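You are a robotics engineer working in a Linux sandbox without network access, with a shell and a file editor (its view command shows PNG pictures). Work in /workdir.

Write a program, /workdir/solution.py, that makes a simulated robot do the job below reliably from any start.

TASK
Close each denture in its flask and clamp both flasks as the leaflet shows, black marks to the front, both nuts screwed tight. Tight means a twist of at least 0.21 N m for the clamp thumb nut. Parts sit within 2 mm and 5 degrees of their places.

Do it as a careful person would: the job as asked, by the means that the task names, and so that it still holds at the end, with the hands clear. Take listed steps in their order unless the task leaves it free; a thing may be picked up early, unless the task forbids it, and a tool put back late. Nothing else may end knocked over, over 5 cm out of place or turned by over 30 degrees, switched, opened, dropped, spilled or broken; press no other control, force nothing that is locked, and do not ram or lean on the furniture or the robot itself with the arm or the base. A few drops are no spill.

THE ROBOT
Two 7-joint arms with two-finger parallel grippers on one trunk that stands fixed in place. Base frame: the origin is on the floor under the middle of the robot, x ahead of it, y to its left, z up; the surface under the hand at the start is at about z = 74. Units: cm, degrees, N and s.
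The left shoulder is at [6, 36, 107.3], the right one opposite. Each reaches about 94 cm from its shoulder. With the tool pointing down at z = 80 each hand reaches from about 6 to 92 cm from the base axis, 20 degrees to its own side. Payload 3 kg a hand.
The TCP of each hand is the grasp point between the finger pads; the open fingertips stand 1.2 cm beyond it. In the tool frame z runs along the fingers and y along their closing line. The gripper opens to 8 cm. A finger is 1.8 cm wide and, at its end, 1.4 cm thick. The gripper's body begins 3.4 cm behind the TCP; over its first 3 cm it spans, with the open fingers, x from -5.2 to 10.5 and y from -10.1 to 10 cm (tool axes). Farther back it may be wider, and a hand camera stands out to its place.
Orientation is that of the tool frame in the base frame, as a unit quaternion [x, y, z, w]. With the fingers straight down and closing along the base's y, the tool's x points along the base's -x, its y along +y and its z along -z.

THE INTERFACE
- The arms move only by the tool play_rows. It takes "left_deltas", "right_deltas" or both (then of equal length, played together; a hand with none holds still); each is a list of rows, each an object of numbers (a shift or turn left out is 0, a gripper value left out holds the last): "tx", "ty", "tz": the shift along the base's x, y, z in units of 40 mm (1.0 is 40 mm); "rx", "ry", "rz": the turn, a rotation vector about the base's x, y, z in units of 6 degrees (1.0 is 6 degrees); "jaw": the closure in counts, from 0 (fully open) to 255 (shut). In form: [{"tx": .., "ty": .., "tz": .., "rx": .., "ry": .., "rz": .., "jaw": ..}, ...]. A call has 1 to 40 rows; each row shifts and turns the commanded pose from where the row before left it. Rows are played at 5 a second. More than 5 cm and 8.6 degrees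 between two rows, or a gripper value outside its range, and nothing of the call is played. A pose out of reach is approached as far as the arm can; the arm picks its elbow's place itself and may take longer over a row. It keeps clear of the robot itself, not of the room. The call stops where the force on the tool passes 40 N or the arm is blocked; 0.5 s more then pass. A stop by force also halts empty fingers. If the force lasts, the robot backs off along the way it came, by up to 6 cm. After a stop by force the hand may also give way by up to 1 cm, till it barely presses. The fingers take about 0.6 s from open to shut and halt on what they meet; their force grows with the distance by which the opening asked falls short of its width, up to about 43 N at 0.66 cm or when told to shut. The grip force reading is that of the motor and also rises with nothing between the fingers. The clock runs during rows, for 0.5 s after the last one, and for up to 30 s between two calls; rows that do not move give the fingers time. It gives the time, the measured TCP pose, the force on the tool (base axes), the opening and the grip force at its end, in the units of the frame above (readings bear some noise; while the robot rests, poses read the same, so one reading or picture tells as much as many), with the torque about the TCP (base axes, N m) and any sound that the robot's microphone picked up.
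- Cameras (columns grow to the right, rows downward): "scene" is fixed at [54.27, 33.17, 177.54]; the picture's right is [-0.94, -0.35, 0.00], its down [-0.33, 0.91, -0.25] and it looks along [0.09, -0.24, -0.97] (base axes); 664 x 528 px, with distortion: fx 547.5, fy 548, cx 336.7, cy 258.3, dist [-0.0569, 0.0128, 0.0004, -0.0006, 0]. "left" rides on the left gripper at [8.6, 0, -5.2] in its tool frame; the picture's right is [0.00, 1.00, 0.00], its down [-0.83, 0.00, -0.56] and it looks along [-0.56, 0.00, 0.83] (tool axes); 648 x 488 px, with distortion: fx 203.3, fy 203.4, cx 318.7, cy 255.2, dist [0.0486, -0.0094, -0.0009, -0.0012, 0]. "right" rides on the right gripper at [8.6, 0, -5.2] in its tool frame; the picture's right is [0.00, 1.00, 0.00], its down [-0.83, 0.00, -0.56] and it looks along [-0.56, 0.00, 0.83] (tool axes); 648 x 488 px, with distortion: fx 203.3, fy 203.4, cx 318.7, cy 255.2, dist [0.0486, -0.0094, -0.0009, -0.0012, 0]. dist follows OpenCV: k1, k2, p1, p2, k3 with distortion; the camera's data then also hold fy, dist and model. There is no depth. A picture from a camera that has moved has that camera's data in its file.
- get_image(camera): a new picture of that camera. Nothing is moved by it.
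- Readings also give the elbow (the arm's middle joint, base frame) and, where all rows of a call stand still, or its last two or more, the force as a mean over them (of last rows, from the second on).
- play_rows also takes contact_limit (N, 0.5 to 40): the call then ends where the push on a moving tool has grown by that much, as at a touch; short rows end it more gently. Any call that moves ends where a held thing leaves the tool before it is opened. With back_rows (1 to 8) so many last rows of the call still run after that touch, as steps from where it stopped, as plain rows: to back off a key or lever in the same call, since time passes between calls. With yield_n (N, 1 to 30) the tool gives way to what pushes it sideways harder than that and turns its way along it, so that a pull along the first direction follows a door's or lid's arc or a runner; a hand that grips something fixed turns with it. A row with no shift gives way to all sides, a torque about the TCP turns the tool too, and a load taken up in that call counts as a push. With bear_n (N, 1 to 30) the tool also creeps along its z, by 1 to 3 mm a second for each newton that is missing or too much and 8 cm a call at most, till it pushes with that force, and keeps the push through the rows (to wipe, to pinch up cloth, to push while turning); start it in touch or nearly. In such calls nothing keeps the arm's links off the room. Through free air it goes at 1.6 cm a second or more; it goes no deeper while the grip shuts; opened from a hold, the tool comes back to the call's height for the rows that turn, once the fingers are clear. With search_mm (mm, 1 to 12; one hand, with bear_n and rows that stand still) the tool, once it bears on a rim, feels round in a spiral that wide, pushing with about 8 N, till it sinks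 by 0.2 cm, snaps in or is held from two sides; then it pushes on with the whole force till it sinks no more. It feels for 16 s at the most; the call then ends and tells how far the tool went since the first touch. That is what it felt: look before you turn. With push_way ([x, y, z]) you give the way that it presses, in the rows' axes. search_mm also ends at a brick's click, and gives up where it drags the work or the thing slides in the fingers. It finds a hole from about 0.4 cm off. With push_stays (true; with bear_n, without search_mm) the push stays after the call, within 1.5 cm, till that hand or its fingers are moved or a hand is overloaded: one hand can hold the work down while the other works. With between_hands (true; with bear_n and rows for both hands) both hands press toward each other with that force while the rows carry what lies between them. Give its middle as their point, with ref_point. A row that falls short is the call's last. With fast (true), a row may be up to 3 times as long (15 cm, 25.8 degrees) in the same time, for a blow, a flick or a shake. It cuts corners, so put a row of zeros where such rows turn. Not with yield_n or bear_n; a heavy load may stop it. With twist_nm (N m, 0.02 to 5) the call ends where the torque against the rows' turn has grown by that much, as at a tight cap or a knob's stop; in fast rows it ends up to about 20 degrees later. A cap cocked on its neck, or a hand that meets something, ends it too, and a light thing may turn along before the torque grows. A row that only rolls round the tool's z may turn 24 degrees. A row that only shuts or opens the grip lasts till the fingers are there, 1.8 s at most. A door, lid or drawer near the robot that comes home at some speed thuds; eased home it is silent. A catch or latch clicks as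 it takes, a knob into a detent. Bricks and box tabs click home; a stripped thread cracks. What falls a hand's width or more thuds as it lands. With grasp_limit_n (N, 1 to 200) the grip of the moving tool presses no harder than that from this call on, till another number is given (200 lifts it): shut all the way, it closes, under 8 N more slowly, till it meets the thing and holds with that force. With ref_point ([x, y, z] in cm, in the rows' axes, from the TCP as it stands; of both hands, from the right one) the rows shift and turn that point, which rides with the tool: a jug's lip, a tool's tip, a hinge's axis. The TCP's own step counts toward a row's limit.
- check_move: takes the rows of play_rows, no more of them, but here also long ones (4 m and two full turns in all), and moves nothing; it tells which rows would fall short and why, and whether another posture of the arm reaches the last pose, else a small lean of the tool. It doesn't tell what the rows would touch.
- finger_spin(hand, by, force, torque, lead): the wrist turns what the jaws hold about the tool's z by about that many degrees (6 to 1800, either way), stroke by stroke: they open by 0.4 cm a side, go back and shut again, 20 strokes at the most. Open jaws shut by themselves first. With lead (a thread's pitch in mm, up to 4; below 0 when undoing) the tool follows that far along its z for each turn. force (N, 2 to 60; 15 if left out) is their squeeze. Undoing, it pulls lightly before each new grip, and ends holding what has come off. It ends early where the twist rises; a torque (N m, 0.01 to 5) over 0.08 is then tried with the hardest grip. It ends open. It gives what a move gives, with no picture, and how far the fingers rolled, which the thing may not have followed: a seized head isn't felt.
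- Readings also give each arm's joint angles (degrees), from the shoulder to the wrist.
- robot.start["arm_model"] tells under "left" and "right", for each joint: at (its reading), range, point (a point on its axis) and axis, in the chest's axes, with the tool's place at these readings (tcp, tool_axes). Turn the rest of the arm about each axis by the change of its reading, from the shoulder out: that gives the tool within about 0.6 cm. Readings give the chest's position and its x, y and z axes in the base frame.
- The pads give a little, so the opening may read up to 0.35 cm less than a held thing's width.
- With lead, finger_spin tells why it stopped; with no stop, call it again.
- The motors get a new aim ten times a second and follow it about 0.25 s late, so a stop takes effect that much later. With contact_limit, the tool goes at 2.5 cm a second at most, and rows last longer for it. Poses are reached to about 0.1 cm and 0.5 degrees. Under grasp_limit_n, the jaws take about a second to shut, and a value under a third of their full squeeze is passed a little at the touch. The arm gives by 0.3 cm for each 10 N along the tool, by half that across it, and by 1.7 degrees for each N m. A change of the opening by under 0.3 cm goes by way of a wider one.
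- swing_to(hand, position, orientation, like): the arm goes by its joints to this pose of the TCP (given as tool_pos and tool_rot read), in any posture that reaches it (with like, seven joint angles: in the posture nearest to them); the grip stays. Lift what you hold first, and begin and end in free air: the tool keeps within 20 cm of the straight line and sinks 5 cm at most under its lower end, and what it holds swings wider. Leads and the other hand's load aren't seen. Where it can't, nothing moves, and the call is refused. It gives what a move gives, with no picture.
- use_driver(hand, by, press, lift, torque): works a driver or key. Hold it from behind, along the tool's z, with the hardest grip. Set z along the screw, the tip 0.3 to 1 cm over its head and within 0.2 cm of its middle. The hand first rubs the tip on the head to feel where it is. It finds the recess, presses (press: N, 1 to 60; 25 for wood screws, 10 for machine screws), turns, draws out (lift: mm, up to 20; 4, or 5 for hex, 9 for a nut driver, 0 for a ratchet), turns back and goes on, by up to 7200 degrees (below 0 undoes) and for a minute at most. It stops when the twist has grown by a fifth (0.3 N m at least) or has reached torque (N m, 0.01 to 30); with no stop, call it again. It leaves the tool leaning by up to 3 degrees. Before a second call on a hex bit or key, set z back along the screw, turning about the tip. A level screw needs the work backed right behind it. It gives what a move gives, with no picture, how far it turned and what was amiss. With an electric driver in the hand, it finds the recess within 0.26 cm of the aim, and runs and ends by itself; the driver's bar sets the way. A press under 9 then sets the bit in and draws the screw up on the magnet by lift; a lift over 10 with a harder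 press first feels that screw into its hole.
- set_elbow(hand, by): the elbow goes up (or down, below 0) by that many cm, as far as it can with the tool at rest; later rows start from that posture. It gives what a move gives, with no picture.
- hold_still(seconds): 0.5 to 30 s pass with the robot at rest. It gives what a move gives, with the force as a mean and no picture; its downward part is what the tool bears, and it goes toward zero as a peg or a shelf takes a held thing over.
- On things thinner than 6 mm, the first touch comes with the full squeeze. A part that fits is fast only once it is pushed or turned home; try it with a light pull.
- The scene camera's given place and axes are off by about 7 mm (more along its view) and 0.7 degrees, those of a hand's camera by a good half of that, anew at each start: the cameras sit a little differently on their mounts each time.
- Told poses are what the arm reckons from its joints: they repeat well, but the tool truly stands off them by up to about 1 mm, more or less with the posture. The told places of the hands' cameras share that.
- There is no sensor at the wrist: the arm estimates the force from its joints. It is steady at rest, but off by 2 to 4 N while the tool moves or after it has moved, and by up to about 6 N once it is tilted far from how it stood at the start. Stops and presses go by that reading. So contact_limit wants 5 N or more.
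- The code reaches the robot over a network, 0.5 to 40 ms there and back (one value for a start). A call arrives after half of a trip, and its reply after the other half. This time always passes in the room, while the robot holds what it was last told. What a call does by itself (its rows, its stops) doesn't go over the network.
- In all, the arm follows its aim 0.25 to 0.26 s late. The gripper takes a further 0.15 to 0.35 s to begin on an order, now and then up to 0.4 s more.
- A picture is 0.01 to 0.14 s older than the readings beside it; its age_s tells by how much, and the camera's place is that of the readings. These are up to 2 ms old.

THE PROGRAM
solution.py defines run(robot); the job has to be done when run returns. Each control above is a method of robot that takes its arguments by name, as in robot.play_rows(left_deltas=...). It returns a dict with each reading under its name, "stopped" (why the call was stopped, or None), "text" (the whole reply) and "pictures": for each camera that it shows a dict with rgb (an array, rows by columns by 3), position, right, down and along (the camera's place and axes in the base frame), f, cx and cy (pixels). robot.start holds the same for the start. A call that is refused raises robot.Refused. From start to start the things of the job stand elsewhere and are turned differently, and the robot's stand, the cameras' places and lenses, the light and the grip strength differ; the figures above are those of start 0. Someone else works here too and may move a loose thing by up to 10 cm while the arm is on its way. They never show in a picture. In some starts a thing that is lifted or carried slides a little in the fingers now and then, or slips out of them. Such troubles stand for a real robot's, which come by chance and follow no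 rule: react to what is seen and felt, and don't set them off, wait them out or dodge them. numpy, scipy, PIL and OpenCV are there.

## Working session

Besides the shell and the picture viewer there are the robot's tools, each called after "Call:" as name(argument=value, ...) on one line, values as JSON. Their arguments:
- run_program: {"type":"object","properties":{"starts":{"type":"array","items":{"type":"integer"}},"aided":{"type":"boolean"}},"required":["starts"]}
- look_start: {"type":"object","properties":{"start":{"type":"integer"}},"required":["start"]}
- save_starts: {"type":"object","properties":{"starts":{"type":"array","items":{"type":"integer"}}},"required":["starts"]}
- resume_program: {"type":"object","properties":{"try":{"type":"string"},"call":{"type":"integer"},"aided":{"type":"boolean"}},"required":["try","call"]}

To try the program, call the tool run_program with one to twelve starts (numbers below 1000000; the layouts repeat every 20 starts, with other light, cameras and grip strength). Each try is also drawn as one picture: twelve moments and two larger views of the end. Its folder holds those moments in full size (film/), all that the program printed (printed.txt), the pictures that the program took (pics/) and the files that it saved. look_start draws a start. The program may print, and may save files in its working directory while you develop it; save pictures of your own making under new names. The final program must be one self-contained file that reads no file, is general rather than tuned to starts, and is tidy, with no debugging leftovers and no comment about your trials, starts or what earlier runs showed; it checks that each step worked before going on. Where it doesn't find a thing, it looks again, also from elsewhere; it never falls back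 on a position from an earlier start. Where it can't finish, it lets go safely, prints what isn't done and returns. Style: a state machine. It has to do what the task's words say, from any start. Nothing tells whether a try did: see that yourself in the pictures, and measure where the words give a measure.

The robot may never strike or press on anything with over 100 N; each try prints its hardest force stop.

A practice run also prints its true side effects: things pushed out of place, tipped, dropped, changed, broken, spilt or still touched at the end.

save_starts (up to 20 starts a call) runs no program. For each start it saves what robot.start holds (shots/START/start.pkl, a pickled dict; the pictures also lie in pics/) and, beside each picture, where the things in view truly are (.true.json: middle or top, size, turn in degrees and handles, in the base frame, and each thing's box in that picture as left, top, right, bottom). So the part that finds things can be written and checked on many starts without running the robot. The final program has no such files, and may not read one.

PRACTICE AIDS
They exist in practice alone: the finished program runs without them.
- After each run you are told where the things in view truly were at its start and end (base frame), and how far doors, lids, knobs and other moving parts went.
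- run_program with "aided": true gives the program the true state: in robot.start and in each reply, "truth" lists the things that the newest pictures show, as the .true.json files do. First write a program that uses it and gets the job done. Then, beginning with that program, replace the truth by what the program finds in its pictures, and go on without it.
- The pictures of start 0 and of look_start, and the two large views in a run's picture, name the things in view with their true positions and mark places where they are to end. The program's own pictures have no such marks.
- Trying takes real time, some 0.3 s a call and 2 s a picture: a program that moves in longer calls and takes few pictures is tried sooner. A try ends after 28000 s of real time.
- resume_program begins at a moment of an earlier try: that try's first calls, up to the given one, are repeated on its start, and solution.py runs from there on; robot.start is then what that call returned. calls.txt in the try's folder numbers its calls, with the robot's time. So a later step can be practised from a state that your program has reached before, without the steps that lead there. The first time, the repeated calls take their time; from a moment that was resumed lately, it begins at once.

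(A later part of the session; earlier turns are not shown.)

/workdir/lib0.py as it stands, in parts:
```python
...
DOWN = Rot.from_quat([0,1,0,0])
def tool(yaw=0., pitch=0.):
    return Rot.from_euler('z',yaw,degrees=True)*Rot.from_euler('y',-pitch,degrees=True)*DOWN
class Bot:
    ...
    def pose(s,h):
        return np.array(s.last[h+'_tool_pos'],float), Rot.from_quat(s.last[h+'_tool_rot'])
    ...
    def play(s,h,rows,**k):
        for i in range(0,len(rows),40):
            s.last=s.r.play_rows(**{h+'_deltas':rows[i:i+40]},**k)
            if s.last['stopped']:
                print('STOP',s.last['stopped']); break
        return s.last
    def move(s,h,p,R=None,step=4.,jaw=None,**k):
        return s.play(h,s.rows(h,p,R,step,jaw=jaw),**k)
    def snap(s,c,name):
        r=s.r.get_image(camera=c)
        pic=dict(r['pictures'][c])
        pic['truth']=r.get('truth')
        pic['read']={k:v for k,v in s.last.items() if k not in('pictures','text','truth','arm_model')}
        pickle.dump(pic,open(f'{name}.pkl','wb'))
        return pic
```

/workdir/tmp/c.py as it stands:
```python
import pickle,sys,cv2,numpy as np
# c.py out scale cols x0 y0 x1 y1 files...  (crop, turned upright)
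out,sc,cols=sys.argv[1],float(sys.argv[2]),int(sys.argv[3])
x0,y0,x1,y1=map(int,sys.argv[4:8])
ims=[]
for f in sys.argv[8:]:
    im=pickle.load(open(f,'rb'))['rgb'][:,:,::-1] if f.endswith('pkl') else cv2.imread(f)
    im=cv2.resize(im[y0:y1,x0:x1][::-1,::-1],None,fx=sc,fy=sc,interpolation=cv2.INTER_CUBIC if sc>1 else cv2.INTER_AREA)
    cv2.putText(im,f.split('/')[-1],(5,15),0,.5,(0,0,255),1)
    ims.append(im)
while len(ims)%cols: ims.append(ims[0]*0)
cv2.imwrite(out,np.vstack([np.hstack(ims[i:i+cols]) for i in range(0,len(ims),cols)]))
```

View /workdir/tmp/a.png

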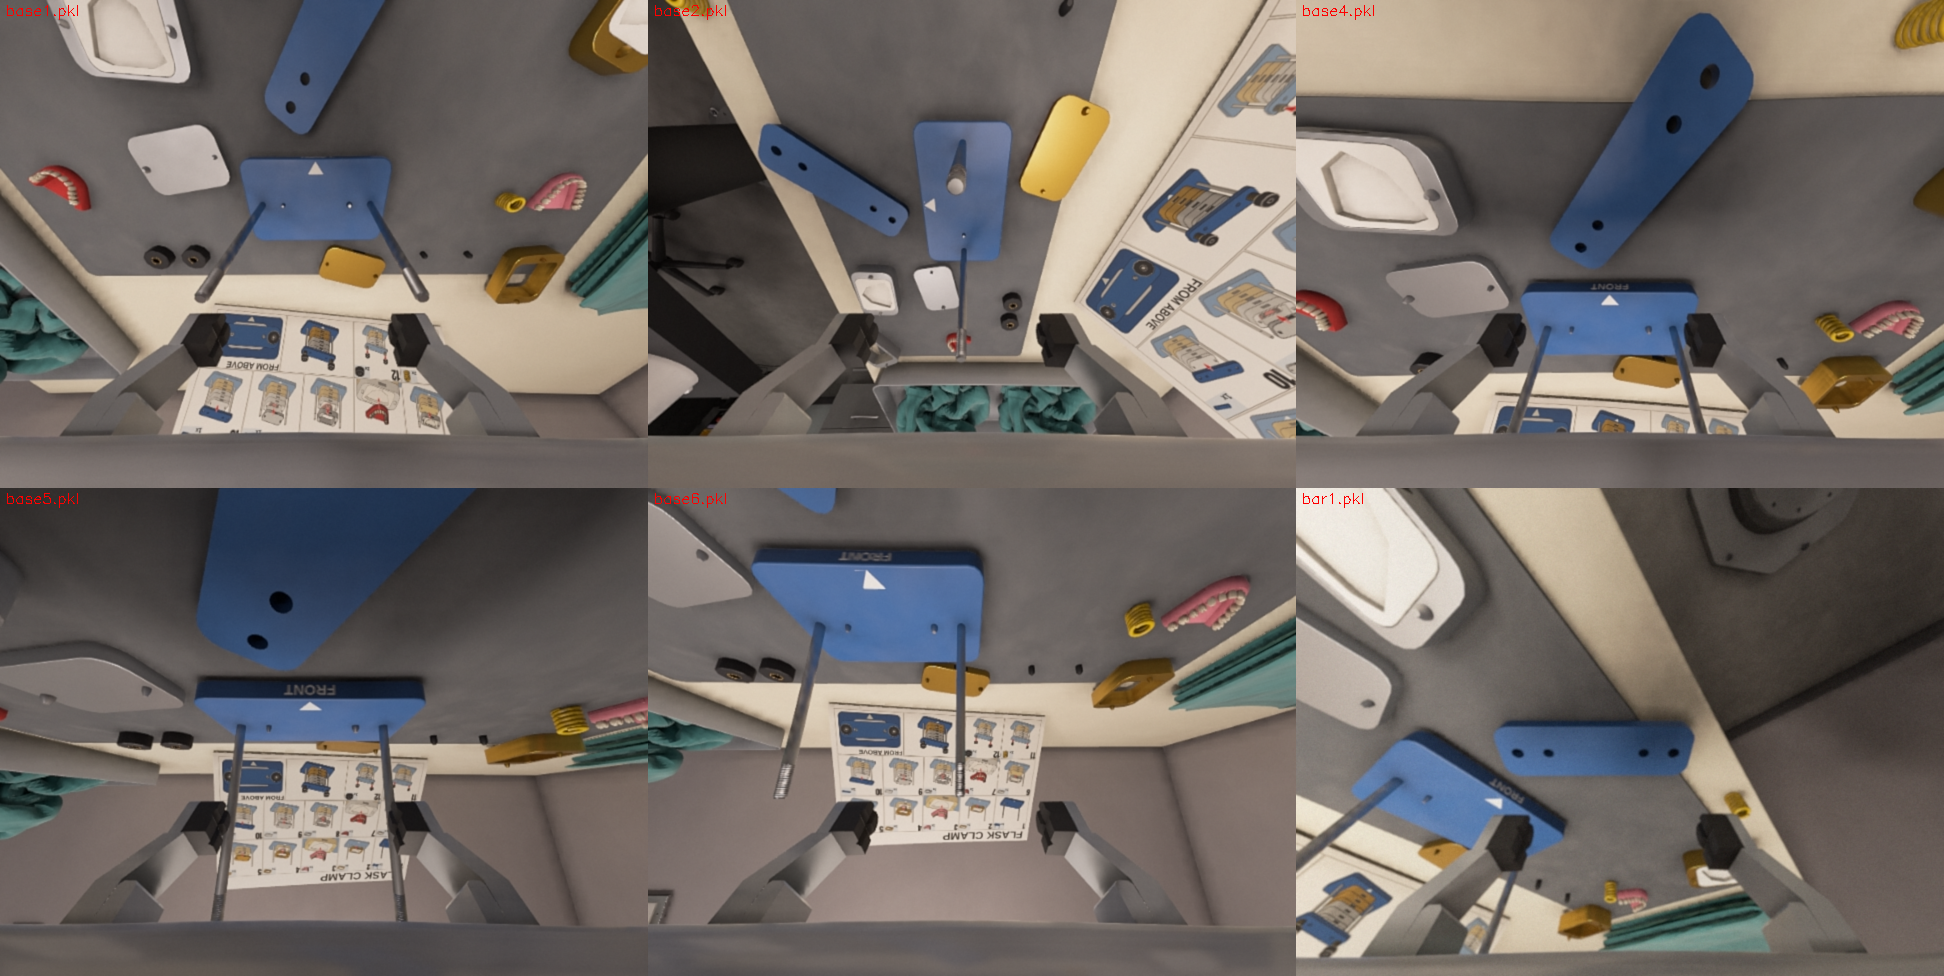

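View /workdir/tmp/b.png

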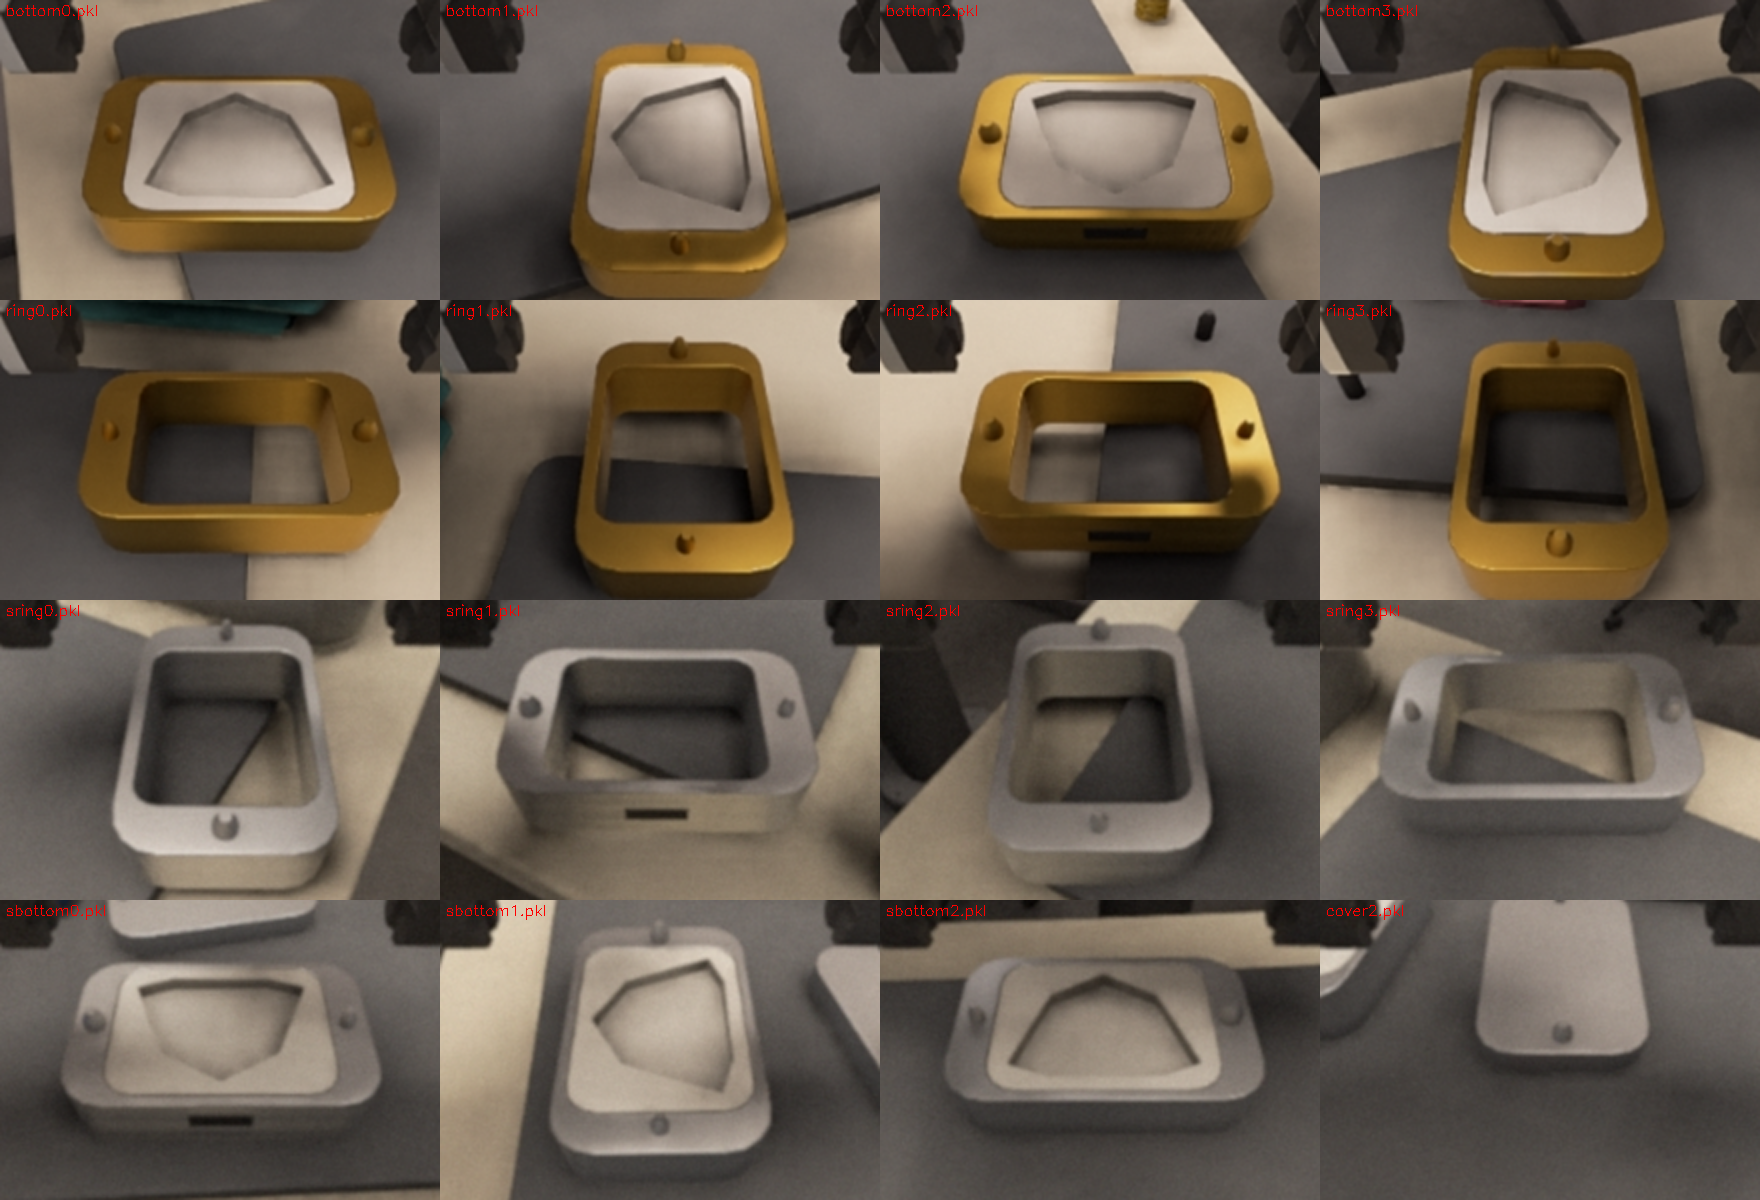

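```bash
cd /workdir; R=runs/005_start0; python3 tmp/c.py tmp/b.png 3 4 255 210 385 320 $R/dent?.pkl $R/rdent?.pkl $R/spring{0,2}.pkl $R/nut?.pkl
```

```text
(no output)
```

View /workdir/tmp/b.png

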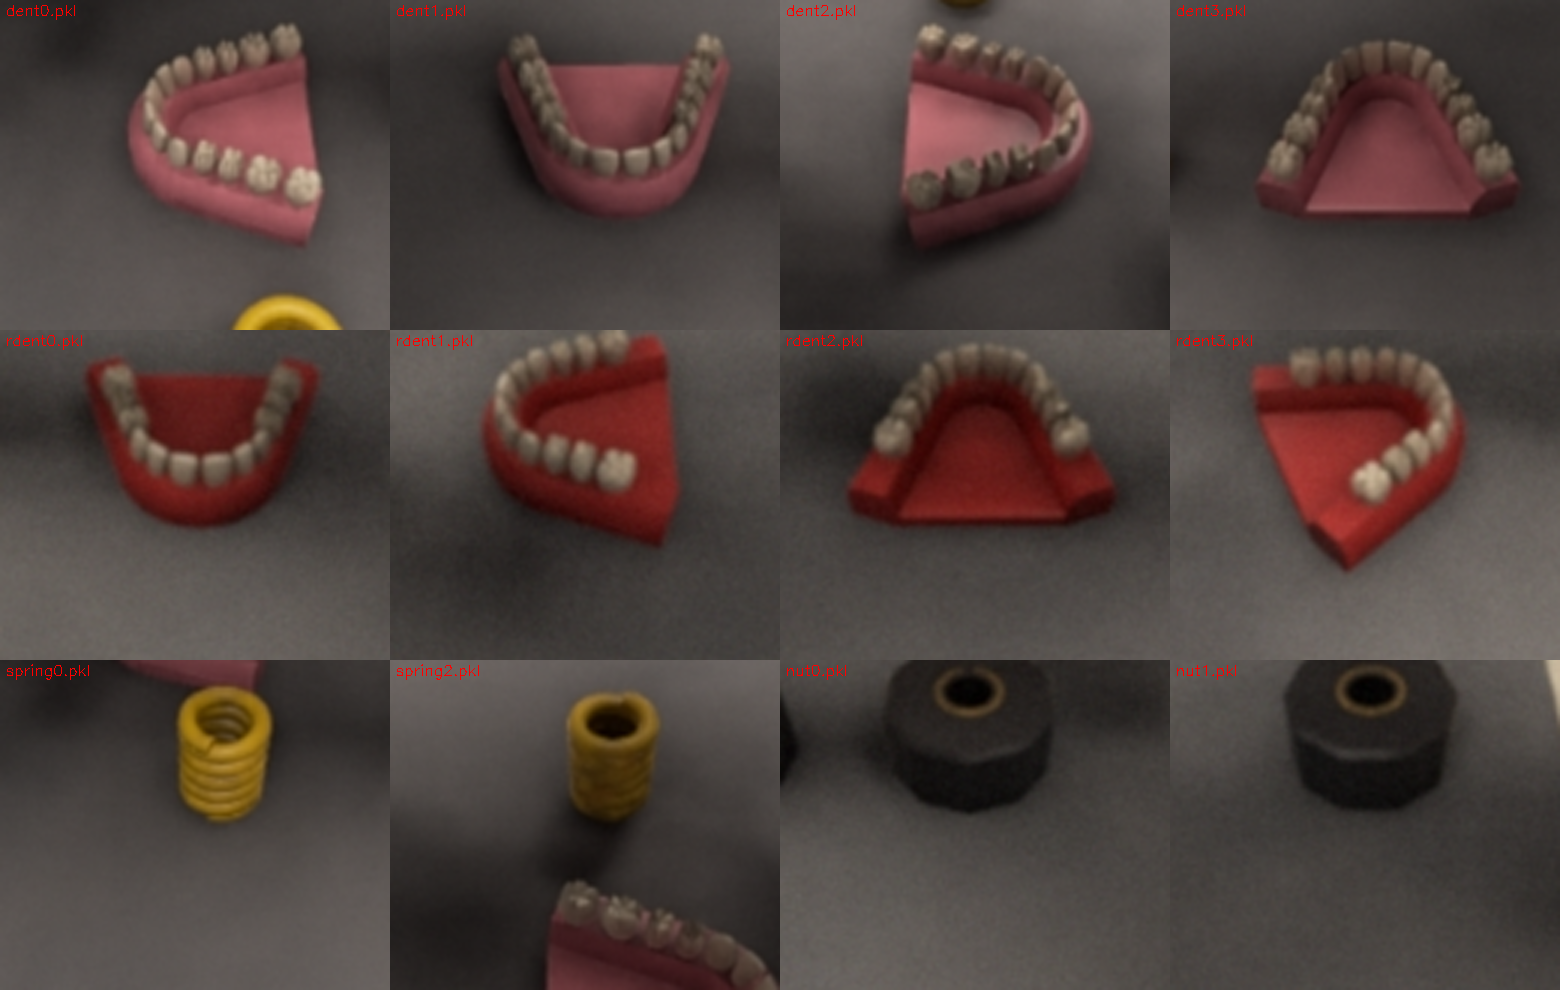

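```bash
cd /workdir; cat >> lib0.py <<'E'
    def show(s,h,tag=''):
        r=s.last; p,R=s.pose(h)
        e=(R*DOWN.inv()).as_euler('ZYX',degrees=True)
        print(f"{tag} t={r['time_s']} p={p} ypr={e.round(1)} F={r[h+'_contact_force']} M={r[h+'_moment']} w={r[h+'_width']} g={r[h+'_grip_force']} stop={r['stopped']}")
    def grip(s,h,w,**k):
        j=float(np.clip(255*(1-w/8),0,255))
        return s.play(h,[{'jaw':j}],**k)
E
cat lib0.py > solution.py; cat >> solution.py <<'E'
def run(robot):
    b=Bot(robot); h='left'
    b.move('right',[50,-40,105],tool())
    b.move(h,[74,3.5,100],tool(-90)); b.show(h)
    b.move(h,[74,3.5,93],tool(-90)); b.show(h)
    b.play(h,[{}]*3); b.show(h,'still')
    b.play(h,[{}]*3); b.show(h,'still')
    r=b.move(h,[74,3.5,78],step=.5,contact_limit=6); b.show(h,'probe'); print(r['text'])
    b.snap('scene','s0'); b.snap(h,'l0')
    b.move(h,[74,3.5,96]); b.show(h)
    for dx in (1.0,1.5):
        b.move(h,[74+dx,3.5,93],tool(-90)); b.show(h)
        r=b.move(h,[74+dx,3.5,78],step=.5,contact_limit=6); b.show(h,'probe')
        b.move(h,[74+dx,3.5,96])
    b.move(h,[73.5,31,96],tool(-90))
    b.move(h,[73.5,31,80]); 
    b.move(h,[73.5,31,75],step=.3,contact_limit=6); b.show(h,'board')
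    b.move(h,[73.5,31,76.2]); b.show(h)
    b.grip(h,0,grasp_limit_n=15); b.show(h,'grip')
    b.snap(h,'l1')
    b.move(h,[73.5,31,82]); b.show(h,'lift')
    b.snap(h,'l2')
    b.move(h,[73.5,31,76.3]); b.grip(h,8); b.move(h,[73.5,31,82])
E
```

```text
(no output)
```

Call:
run_program(starts=[0], aided=true)

```text
start 0: the program ran to its end; ended at 48 s after 26 calls; force stops 0; side effects: none; picture: runs/006_start0/film.png
truly, at the start (base frame, cm): brass flask bottom middle [58.7, 28.4, 76.1], turned 161.0 degrees; pink denture middle [73.5, 31.0, 75.6], turned -90.0 degrees; brass flask ring middle [85.4, 32.7, 76.2], turned -175.0 degrees; brass flask cover middle [84.2, 8.5, 75.6], turned -108.0 degrees; silver flask bottom middle [60.5, -10.8, 76.1], turned -93.0 degrees; red denture middle [72.2, -24.7, 75.6], turned -136.0 degrees; silver flask ring middle [56.4, -26.4, 76.2], turned -62.0 degrees; silver flask cover middle [69.8, -10.7, 75.6], turned 100.0 degrees; blue press bar middle [60.1, 5.0, 75.3], turned -37.0 degrees; yellow clamp spring middle [53.2, 19.0, 75.1], turned 129.0 degrees; yellow clamp spring middle [74.3, 25.6, 75.9], turned -111.0 degrees; clamp thumb nut middle [81.9, -13.5, 75.6], turned -172.0 degrees; clamp thumb nut middle [82.0, -18.5, 75.6], turned -90.0 degrees; grey parts board middle [71.0, 3.5, 75.0], turned -90.0 degrees; flask clamp base middle [74.0, 3.5, 83.0], turned -90.0 degrees; teal t-shirt middle [68.6, -50.0, 78.5], its own corners (two of the hem, then the upper outer ends) [[73.0, -36.4, 74.6], [70.4, -50.0, 74.5], [60.9, -41.4, 74.7], [76.5, -43.0, 74.5]], the middle of its top edge [67.7, -64.0, 75.3], 13% lying open
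truly, at the end (base frame, cm): brass flask bottom middle [58.7, 28.4, 76.1], turned 161.0 degrees; pink denture middle [73.5, 31.1, 75.6], turned -90.0 degrees; brass flask ring middle [85.4, 32.7, 76.2], turned -175.0 degrees; brass flask cover middle [84.2, 8.5, 75.6], turned -108.0 degrees; silver flask bottom middle [60.5, -10.8, 76.1], turned -93.0 degrees; red denture middle [72.2, -24.7, 75.6], turned -136.0 degrees; silver flask ring middle [56.4, -26.4, 76.2], turned -62.0 degrees; silver flask cover middle [69.8, -10.7, 75.6], turned 100.0 degrees; blue press bar middle [60.1, 5.0, 75.3], turned -37.0 degrees; yellow clamp spring middle [53.2, 19.0, 75.1], turned 129.0 degrees; yellow clamp spring middle [74.3, 25.6, 75.9], turned -111.0 degrees; clamp thumb nut middle [81.9, -13.5, 75.6], turned -172.0 degrees; clamp thumb nut middle [82.0, -18.5, 75.6], turned -90.0 degrees; folded teal t-shirt middle [75.2, 55.2, 76.9], turned -89.0 degrees; folded teal t-shirt middle [75.7, 55.7, 74.9], turned -91.0 degrees; flask clamp base middle [74.0, 3.5, 83.0], turned -90.0 degrees
w=8.0 g=0.0 stop=stopped in row 21 (left hand): the force on the tool changed by as much as was asked; the commanded pose now lies on the row's line, as far along as the tool got
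time_s: 12.6
left_tool_pos: [74.09, 3.46, 83.89]
left_tool_rot: [0.707, 0.707, 0.002, 0.003]
left_contact_force: [-0.4, 1.6, 2.8]
left_moment: [-0.06, 0.05, 0.01]
left_width: 8.0
left_grip_force: 0.0
left_joint angles: [16.7, 54.1, 12.9, 71.3, -12.8, 55.6, -58.4]
left_elbow: [34.48, 25.5, 119.3]
right_tool_pos: [50.01, -40.0, 105.04]
right_tool_rot: [0.0, 1.0, 0.0, 0.0]
right_contact_force: [0.7, 0.4, -0.3]
right_moment: [0.05, 0.25, 0.08]
right_width: 8.0
right_grip_force: 0.0
right_joint angles: [4.1, -17.0, -8.9, 140.1, -3.1, 56.8, -2.8]
right_elbow: [4.7, -37.37, 139.9]
left joints allow a turn about the tool's z of: [160.0, -200.0]
chest position: [0.01, -0.01, 107.28]
chest axes: [[1.0, 0.0, 0.0], [0.0, 1.0, 0.0], [0.0, 0.0, 1.0]]
stopped in row 21 (left hand): the force on the tool changed by as much as was asked; the commanded pose now lies on the row's line, as far along as the tool got
 t=14.0 p=[73.97  3.54 95.98] ypr=[-90.   -0.2   0.4] F=[-1.5, 1.3, 1.2] M=[-0.03, -0.08, -0.03] w=8.0 g=0.1 stop=None
 t=14.8 p=[75.    3.45 92.99] ypr=[-89.7   0.   -0.2] F=[-0.5, 1.6, 0.5] M=[-0.26, -0.03, -0.09] w=8.0 g=0.1 stop=None
probe t=21.3 p=[75.01  3.52 78.05] ypr=[-89.7   0.    0. ] F=[-0.8, 2.0, 1.6] M=[-0.11, -0.11, -0.09] w=8.0 g=0.0 stop=None
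 t=23.7 p=[75.53  3.4  93.03] ypr=[-90.2  -0.2   0. ] F=[-0.4, 0.7, 1.4] M=[0.0, 0.03, 0.03] w=8.0 g=0.1 stop=None
probe t=30.4 p=[75.49  3.5  78.12] ypr=[-90.2   0.    0. ] F=[-0.5, 0.3, 1.5] M=[0.14, -0.13, -0.18] w=8.0 g=0.1 stop=None
STOP stopped in row 16 (left hand): the force on the tool changed by as much as was asked; the commanded pose now lies on the row's line, as far along as the tool got
board t=39.2 p=[73.54 31.06 76.05] ypr=[-90.    0.2   0. ] F=[-0.5, -0.1, 2.6] M=[0.06, -0.09, 0.07] w=8.0 g=0.1 stop=stopped in row 16 (left hand): the force on the tool changed by as much as was asked; the commanded pose now lies on the row's line, as far along as the tool got
 t=39.9 p=[73.46 31.04 76.14] ypr=[-90.    0.2   0. ] F=[-0.7, 0.2, 1.5] M=[-0.06, -0.05, 0.03] w=8.0 g=0.0 stop=None
grip t=43.6 p=[73.5  30.99 76.15] ypr=[-90.    0.2   0.1] F=[-1.1, -0.1, 0.5] M=[0.02, -0.07, -0.01] w=3.9 g=12.0 stop=None
lift t=44.6 p=[73.46 30.97 82.07] ypr=[-90.    0.2   0.1] F=[-0.8, -0.3, 0.4] M=[0.04, -0.1, -0.05] w=3.9 g=13.2 stop=None
```

```bash
cd /workdir; head -6 runs/006_start0/printed.txt | cut -c1-200; cat > lib0.py <<'E'
import numpy as np, cv2, pickle, time
from scipy.spatial.transform import Rotation as Rot
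DOWN = Rot.from_quat([0,1,0,0])
def tool(yaw=0., pitch=0., roll=0.):
    return Rot.from_euler('ZXY',[yaw,roll,-pitch],degrees=True)*DOWN
class Bot:
    def __init__(s, robot):
        s.r=robot; s.last=robot.start; s.n=0
        s.cmd={h:s.pose(h) for h in('left','right')}
    def pose(s,h):
        return np.array(s.last[h+'_tool_pos'],float), Rot.from_quat(s.last[h+'_tool_rot'])
    def rows(s,h,p,R=None,step=4.,ang=8.,jaw=None):
        p0,R0=s.cmd[h]
        d=np.array(p,float)-p0
        rv=np.zeros(3) if R is None else (R*R0.inv()).as_rotvec(degrees=True)
        n=int(max(1,np.ceil(np.linalg.norm(d)/step),np.ceil(np.linalg.norm(rv)/ang)))
        row=dict(zip(('tx','ty','tz','rx','ry','rz'),map(float,[*(d/n/4),*(rv/n/6)])))
        if jaw is not None: row['jaw']=jaw
        return [dict(row) for _ in range(n)]
    def play(s,h,rows,**k):
        for i in range(0,len(rows),40):
            s.last=s.r.play_rows(**{h+'_deltas':rows[i:i+40]},**k)
            if s.last['stopped']: break
        return s.last
    def move(s,h,p,R=None,step=4.,jaw=None,**k):
        p0,R0=s.cmd[h]
        r=s.play(h,s.rows(h,p,R,step,jaw=jaw),**k)
        p=np.array(p,float); R=R if R is not None else R0
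        if r['stopped']:
            d=p-p0; t=(s.pose(h)[0]-p0)@d/max(d@d,1e-9)
            s.cmd[h]=(p0+t*d,Rot.from_rotvec((R*R0.inv()).as_rotvec()*t)*R0)
        else: s.cmd[h]=(p,R)
        return r
    def snap(s,c,name=None):
        r=s.r.get_image(camera=c)
        pic=dict(r['pictures'][c])
        pic['truth']=r.get('truth')
        pic['read']={k:v for k,v in s.last.items() if k not in('pictures','text','truth','arm_model')}
        if name: pickle.dump(pic,open(f'{name}.pkl','wb'))
        return pic
    def truth(s,c,name,save=None):
        t=s.snap(c,save)['truth']
        t=t['things'] if isinstance(t,dict) else t
        return [(x['centre'],x['yaw'],x['tilt'],x['foot_top_z']) for x in t if x['name']==name]
    def show(s,h,tag=''):
        r=s.last; p,R=s.pose(h)
        e=(R*s.cmd[h][1].inv()).as_rotvec(degrees=True)
        extra=[l for l in r['text'].split('\n') if not l.startswith(('time_s','left','right','chest'))]
        print(f"{tag} t={r['time_s']} p={p} err={(p-s.cmd[h][0]).round(2)} {e.round(1)} F={r[h+'_contact_force']} w={r[h+'_width']} g={r[h+'_grip_force']} {extra or ''}")
    def grip(s,h,w,**k):
        j=float(np.clip(255*(1-w/8),0,255))
        return s.play(h,[{'jaw':j}],**k)
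E
cat lib0.py > solution.py; cat >> solution.py <<'E'
def run(robot):
    b=Bot(robot); h='right'
    b.move('left',[50,40,105],tool())
    c=np.array([72.2,-24.7,0]); a=44
    b.move(h,c+[0,0,90],tool(a)); b.show(h)
    b.move(h,c+[0,0,80],tool(a)); b.show(h)
    b.play(h,[{}]*3); b.show(h,'still')
    for i in range(4):
        p,R=b.pose(h); pc,Rc=b.cmd[h]
        b.move(h,pc+(c+[0,0,80]-p),tool(a)*R.inv()*Rc); b.show(h,'corr')
    for i in range(5):
        b.move(h,c+[0,0,79.8-.2*i],tool(a)); b.show(h,'down')
    for z in (77.3,77.0,76.7,76.4,76.15):
        b.move(h,c+[0,0,z],tool(a)); b.grip(h,0,grasp_limit_n=10); b.show(h,'grip fb'); print(b.truth(h,'red denture',f'fb{z}'))
        b.grip(h,6.5)
    b.move(h,c+[0,0,80],tool(a))
    t=b.truth(h,'red denture')[0]; c[:2]=t[0][:2]; a=t[1]+180
    b.grip(h,0)
    back=np.array([np.cos(np.radians(a-90)),np.sin(np.radians(a-90)),0])
    b.move(h,c+back*2.2+[0,0,79],tool(a))
    b.move(h,c+back*2.2+[0,0,75],tool(a),step=.2,contact_limit=5); b.show(h,'palate')
    b.move(h,c+[0,0,80],tool(a)); b.grip(h,7)
    for da in (20,30,40):
        t=b.truth(h,'red denture')[0]; c[:2]=t[0][:2]; a=t[1]+180; print(t)
        side=np.array([np.cos(np.radians(a+da)),np.sin(np.radians(a+da)),0])
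        b.move(h,c+side*.6+[0,0,80],tool(a+da)); b.move(h,c+side*.6+[0,0,76.6],tool(a+da)); b.grip(h,0,grasp_limit_n=10); b.show(h,f'grip {da}'); print(b.truth(h,'red denture',f'd{da}'))
        b.grip(h,7)
        b.move(h,c+[0,0,80])
E
```

```text
 t=4.8 p=[ 73.93   3.54 100.  ] ypr=[-90.2   0.2  -0.3] F=[-1.2, 2.3, 2.0] M=[-0.18, -0.04, -0.02] w=8.0 g=0.1 stop=None
 t=5.8 p=[74.07  3.51 93.03] ypr=[-90.   -0.2   0.4] F=[0.1, 0.8, 2.7] M=[0.06, -0.14, -0.05] w=8.0 g=0.0 stop=None
still t=6.9 p=[74.07  3.5  93.03] ypr=[-90.   -0.2   0.4] F=[0.3, 0.8, 2.4] M=[0.04, -0.08, -0.14] w=8.0 g=0.0 stop=None
still t=8.0 p=[74.07  3.5  93.02] ypr=[-90.   -0.2   0.4] F=[0.4, 0.8, 2.5] M=[0.05, -0.08, -0.13] w=8.0 g=0.0 stop=None
STOP stopped in row 21 (left hand): the force on the tool changed by as much as was asked; the commanded pose now lies on the row's line, as far along as the tool got
probe t=12.6 p=[74.09  3.46 83.89] ypr=[-90.   -0.1   0.4] F=[-0.4, 1.6, 2.8] M=[-0.06, 0.05, 0.01] w=8.0 g=0.0 stop=stopped in row 21 (left hand): the force on the tool changed by as much as was aske
```

Call:
run_program(starts=[0], aided=true)

```text
start 0: the program ran to its end; ended at 78 s after 61 calls; force stops 0; side effects: none; picture: runs/007_start0/film.png
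truly, at the start (base frame, cm): brass flask bottom middle [58.7, 28.4, 76.1], turned 161.0 degrees; pink denture middle [73.5, 31.0, 75.6], turned -90.0 degrees; brass flask ring middle [85.4, 32.7, 76.2], turned -175.0 degrees; brass flask cover middle [84.2, 8.5, 75.6], turned -108.0 degrees; silver flask bottom middle [60.5, -10.8, 76.1], turned -93.0 degrees; red denture middle [72.2, -24.7, 75.6], turned -136.0 degrees; silver flask ring middle [56.4, -26.4, 76.2], turned -62.0 degrees; silver flask cover middle [69.8, -10.7, 75.6], turned 100.0 degrees; blue press bar middle [60.1, 5.0, 75.3], turned -37.0 degrees; yellow clamp spring middle [53.2, 19.0, 75.1], turned 129.0 degrees; yellow clamp spring middle [74.3, 25.6, 75.9], turned -111.0 degrees; clamp thumb nut middle [81.9, -13.5, 75.6], turned -172.0 degrees; clamp thumb nut middle [82.0, -18.5, 75.6], turned -90.0 degrees; grey parts board middle [71.0, 3.5, 75.0], turned -90.0 degrees; flask clamp base middle [74.0, 3.5, 83.0], turned -90.0 degrees; teal t-shirt middle [68.6, -50.0, 78.5], its own corners (two of the hem, then the upper outer ends) [[73.0, -36.4, 74.6], [70.4, -50.0, 74.5], [60.9, -41.4, 74.7], [76.5, -43.0, 74.5]], the middle of its top edge [67.7, -64.0, 75.3], 13% lying open
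truly, at the end (base frame, cm): brass flask bottom middle [58.7, 28.4, 76.1], turned 161.0 degrees; pink denture middle [73.5, 31.0, 75.6], turned -90.0 degrees; brass flask ring middle [85.4, 32.7, 76.2], turned -175.0 degrees; brass flask cover middle [84.2, 8.5, 75.6], turned -108.0 degrees; silver flask bottom middle [60.5, -10.8, 76.1], turned -93.0 degrees; red denture middle [77.5, -26.3, 75.6], turned -133.0 degrees; silver flask ring middle [56.4, -26.4, 76.2], turned -62.0 degrees; silver flask cover middle [69.8, -10.7, 75.6], turned 100.0 degrees; blue press bar middle [60.1, 5.0, 75.3], turned -37.0 degrees; yellow clamp spring middle [53.2, 19.0, 75.1], turned 129.0 degrees; yellow clamp spring middle [74.3, 25.6, 75.9], turned -111.0 degrees; clamp thumb nut middle [81.9, -13.5, 75.6], turned -172.0 degrees; clamp thumb nut middle [82.0, -18.5, 75.6], turned -90.0 degrees; grey laundry basket middle [81.5, -50.0, 76.5], turned -90.0 degrees; teal t-shirt middle [68.6, -50.0, 78.5], its own corners (two of the hem, then the upper outer ends) [[73.0, -36.4, 74.6], [70.4, -50.0, 74.5], [60.9, -41.4, 74.7], [76.5, -43.0, 74.5]], the middle of its top edge [67.7, -64.0, 75.3], 13% lying open; teal t-shirt middle [93.6, -50.1, 78.5], its own corners (two of the hem, then the upper outer ends) [[96.0, -36.0, 74.6], [95.4, -49.8, 74.5], [84.8, -42.6, 74.7], [100.4, -42.1, 74.5]], the middle of its top edge [94.6, -64.0, 75.3], 13% lying open
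] [-0.2 -0.1 -0.1] F=[0.4, 0.4, -0.8] w=8.0 g=0.1 
corr t=8.5 p=[ 72.2  -24.62  80.09] err=[0.04 0.08 0.07] [-0.1 -0.  -0.3] F=[1.2, -0.3, -1.1] w=8.0 g=0.0 
corr t=9.3 p=[ 72.19 -24.75  79.96] err=[0.03 0.03 0.03] [ 0. -0. -0.] F=[0.2, 0.8, -0.5] w=8.0 g=0.2 
down t=10.0 p=[ 72.2  -24.63  79.81] err=[0.   0.07 0.01] [ 0.1  0.  -0.2] F=[0.4, 0.9, 1.2] w=8.0 g=0.0 
down t=10.7 p=[ 72.18 -24.66  79.62] err=[-0.02  0.04  0.02] [ 0.1  0.  -0.2] F=[-0.1, 1.1, -0.6] w=8.0 g=0.0 
down t=11.4 p=[ 72.21 -24.64  79.43] err=[0.01 0.06 0.03] [ 0.1  0.  -0.2] F=[0.2, 0.0, 1.4] w=8.0 g=0.1 
down t=12.1 p=[ 72.23 -24.66  79.24] err=[0.03 0.04 0.04] [ 0.1  0.  -0.2] F=[0.3, 0.3, 0.1] w=8.0 g=0.1 
down t=12.8 p=[ 72.22 -24.66  79.02] err=[0.02 0.04 0.02] [ 0.1  0.  -0.2] F=[0.3, 0.4, 1.0] w=8.0 g=0.0 
grip fb t=19.0 p=[ 72.19 -24.65  77.36] err=[-0.01  0.05  0.06] [ 0.   0.  -0.2] F=[-0.4, 1.0, -0.2] w=0.0 g=2.4 
[([78.6, -26.3, 75.6], -143.0, 0, [74.8, 76.4])]
grip fb t=26.0 p=[ 72.23 -24.66  77.06] err=[0.03 0.04 0.06] [ 0.   0.  -0.1] F=[0.5, 0.5, 0.4] w=0.0 g=13.3 
[([78.6, -26.3, 75.6], -143.0, 0, [74.8, 76.4])]
grip fb t=32.7 p=[ 72.21 -24.66  76.76] err=[0.01 0.04 0.06] [ 0.   0.  -0.1] F=[0.5, 0.3, -0.5] w=0.0 g=13.3 
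[([78.6, -26.3, 75.6], -143.0, 0, [74.8, 76.4])]
grip fb t=39.4 p=[ 72.23 -24.65  76.44] err=[0.03 0.05 0.04] [ 0.   0.  -0.1] F=[0.0, -0.6, 0.2] w=0.0 g=3.7 
[([78.6, -26.3, 75.6], -143.0, 0, [74.8, 76.4])]
grip fb t=46.2 p=[ 72.25 -24.65  76.21] err=[0.05 0.05 0.06] [ 0.   0.  -0.1] F=[-0.8, -0.1, 1.4] w=0.0 g=10.2 
[([78.6, -26.3, 75.6], -143.0, 0, [74.8, 76.4])]
palate t=56.9 p=[ 79.92 -28.01  77.6 ] err=[-0.    0.05  0.  ] [-0.1  0.2 -0. ] F=[0.9, 0.4, 1.9] w=0.0 g=9.3 ["stopped in row 9 (right hand): the force on the tool changed by as much as was asked; the commanded pose now lies on the row's line, as far along as the tool got"]
([78.6, -26.3, 75.6], -143.0, 0, [74.8, 76.4])
grip 20 t=63.6 p=[ 78.92 -25.78  76.62] err=[-0.01  0.02  0.02] [-0.1 -0.1 -0.2] F=[0.0, 0.7, 0.8] w=4.19 g=9.2 
[([78.4, -26.2, 75.6], -142.0, 0, [74.8, 76.4])]
([78.4, -26.2, 75.6], -142.0, 0, [74.8, 76.4])
grip 30 t=69.9 p=[ 78.63 -25.58  76.59] err=[ 0.01  0.06 -0.01] [-0.1 -0.1 -0. ] F=[0.8, 0.5, 0.8] w=4.26 g=10.0 
[([78.0, -26.2, 75.6], -137.0, 0, [74.8, 76.4])]
([78.0, -26.2, 75.6], -137.0, 0, [74.8, 76.4])
grip 40 t=76.0 p=[ 78.08 -25.58  76.63] err=[0.01 0.02 0.03] [-0.2 -0.2 -0.1] F=[-0.3, 1.0, 0.0] w=4.48 g=9.0 
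[([77.5, -26.3, 75.6], -133.0, 0, [74.8, 76.4])]
```

```bash
cd /workdir; cat $(ls -d runs/* | tail -1)/printed.txt | cut -c1-170 | head -18
```

```text
 t=4.0 p=[ 72.21 -24.69  90.1 ] err=[0.01 0.01 0.1 ] [0.1 0.1 0.2] F=[0.4, 0.0, 0.8] w=8.0 g=0.1 
 t=5.2 p=[ 72.22 -24.68  80.02] err=[0.02 0.02 0.02] [ 0.1  0.  -0.1] F=[1.1, 0.5, 0.4] w=8.0 g=0.0 
still t=6.4 p=[ 72.21 -24.7   80.03] err=[0.01 0.   0.03] [ 0.1  0.  -0.2] F=[0.7, 1.1, -0.1] w=8.0 g=0.0 
corr t=7.1 p=[ 72.22 -24.7   80.03] err=[0.03 0.   0.06] [0.2 0.1 0.1] F=[-0.1, -0.6, 0.4] w=8.0 g=0.0 
corr t=7.8 p=[ 72.21 -24.7   79.92] err=[ 0.04  0.   -0.02] [-0.2 -0.1 -0.1] F=[0.4, 0.4, -0.8] w=8.0 g=0.1 
corr t=8.5 p=[ 72.2  -24.62  80.09] err=[0.04 0.08 0.07] [-0.1 -0.  -0.3] F=[1.2, -0.3, -1.1] w=8.0 g=0.0 
corr t=9.3 p=[ 72.19 -24.75  79.96] err=[0.03 0.03 0.03] [ 0. -0. -0.] F=[0.2, 0.8, -0.5] w=8.0 g=0.2 
down t=10.0 p=[ 72.2  -24.63  79.81] err=[0.   0.07 0.01] [ 0.1  0.  -0.2] F=[0.4, 0.9, 1.2] w=8.0 g=0.0 
down t=10.7 p=[ 72.18 -24.66  79.62] err=[-0.02  0.04  0.02] [ 0.1  0.  -0.2] F=[-0.1, 1.1, -0.6] w=8.0 g=0.0 
down t=11.4 p=[ 72.21 -24.64  79.43] err=[0.01 0.06 0.03] [ 0.1  0.  -0.2] F=[0.2, 0.0, 1.4] w=8.0 g=0.1 
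down t=12.1 p=[ 72.23 -24.66  79.24] err=[0.03 0.04 0.04] [ 0.1  0.  -0.2] F=[0.3, 0.3, 0.1] w=8.0 g=0.1 
down t=12.8 p=[ 72.22 -24.66  79.02] err=[0.02 0.04 0.02] [ 0.1  0.  -0.2] F=[0.3, 0.4, 1.0] w=8.0 g=0.0 
grip fb t=19.0 p=[ 72.19 -24.65  77.36] err=[-0.01  0.05  0.06] [ 0.   0.  -0.2] F=[-0.4, 1.0, -0.2] w=0.0 g=2.4 
[([78.6, -26.3, 75.6], -143.0, 0, [74.8, 76.4])]
grip fb t=26.0 p=[ 72.23 -24.66  77.06] err=[0.03 0.04 0.06] [ 0.   0.  -0.1] F=[0.5, 0.5, 0.4] w=0.0 g=13.3 
[([78.6, -26.3, 75.6], -143.0, 0, [74.8, 76.4])]
grip fb t=32.7 p=[ 72.21 -24.66  76.76] err=[0.01 0.04 0.06] [ 0.   0.  -0.1] F=[0.5, 0.3, -0.5] w=0.0 g=13.3 
[([78.6, -26.3, 75.6], -143.0, 0, [74.8, 76.4])]
```

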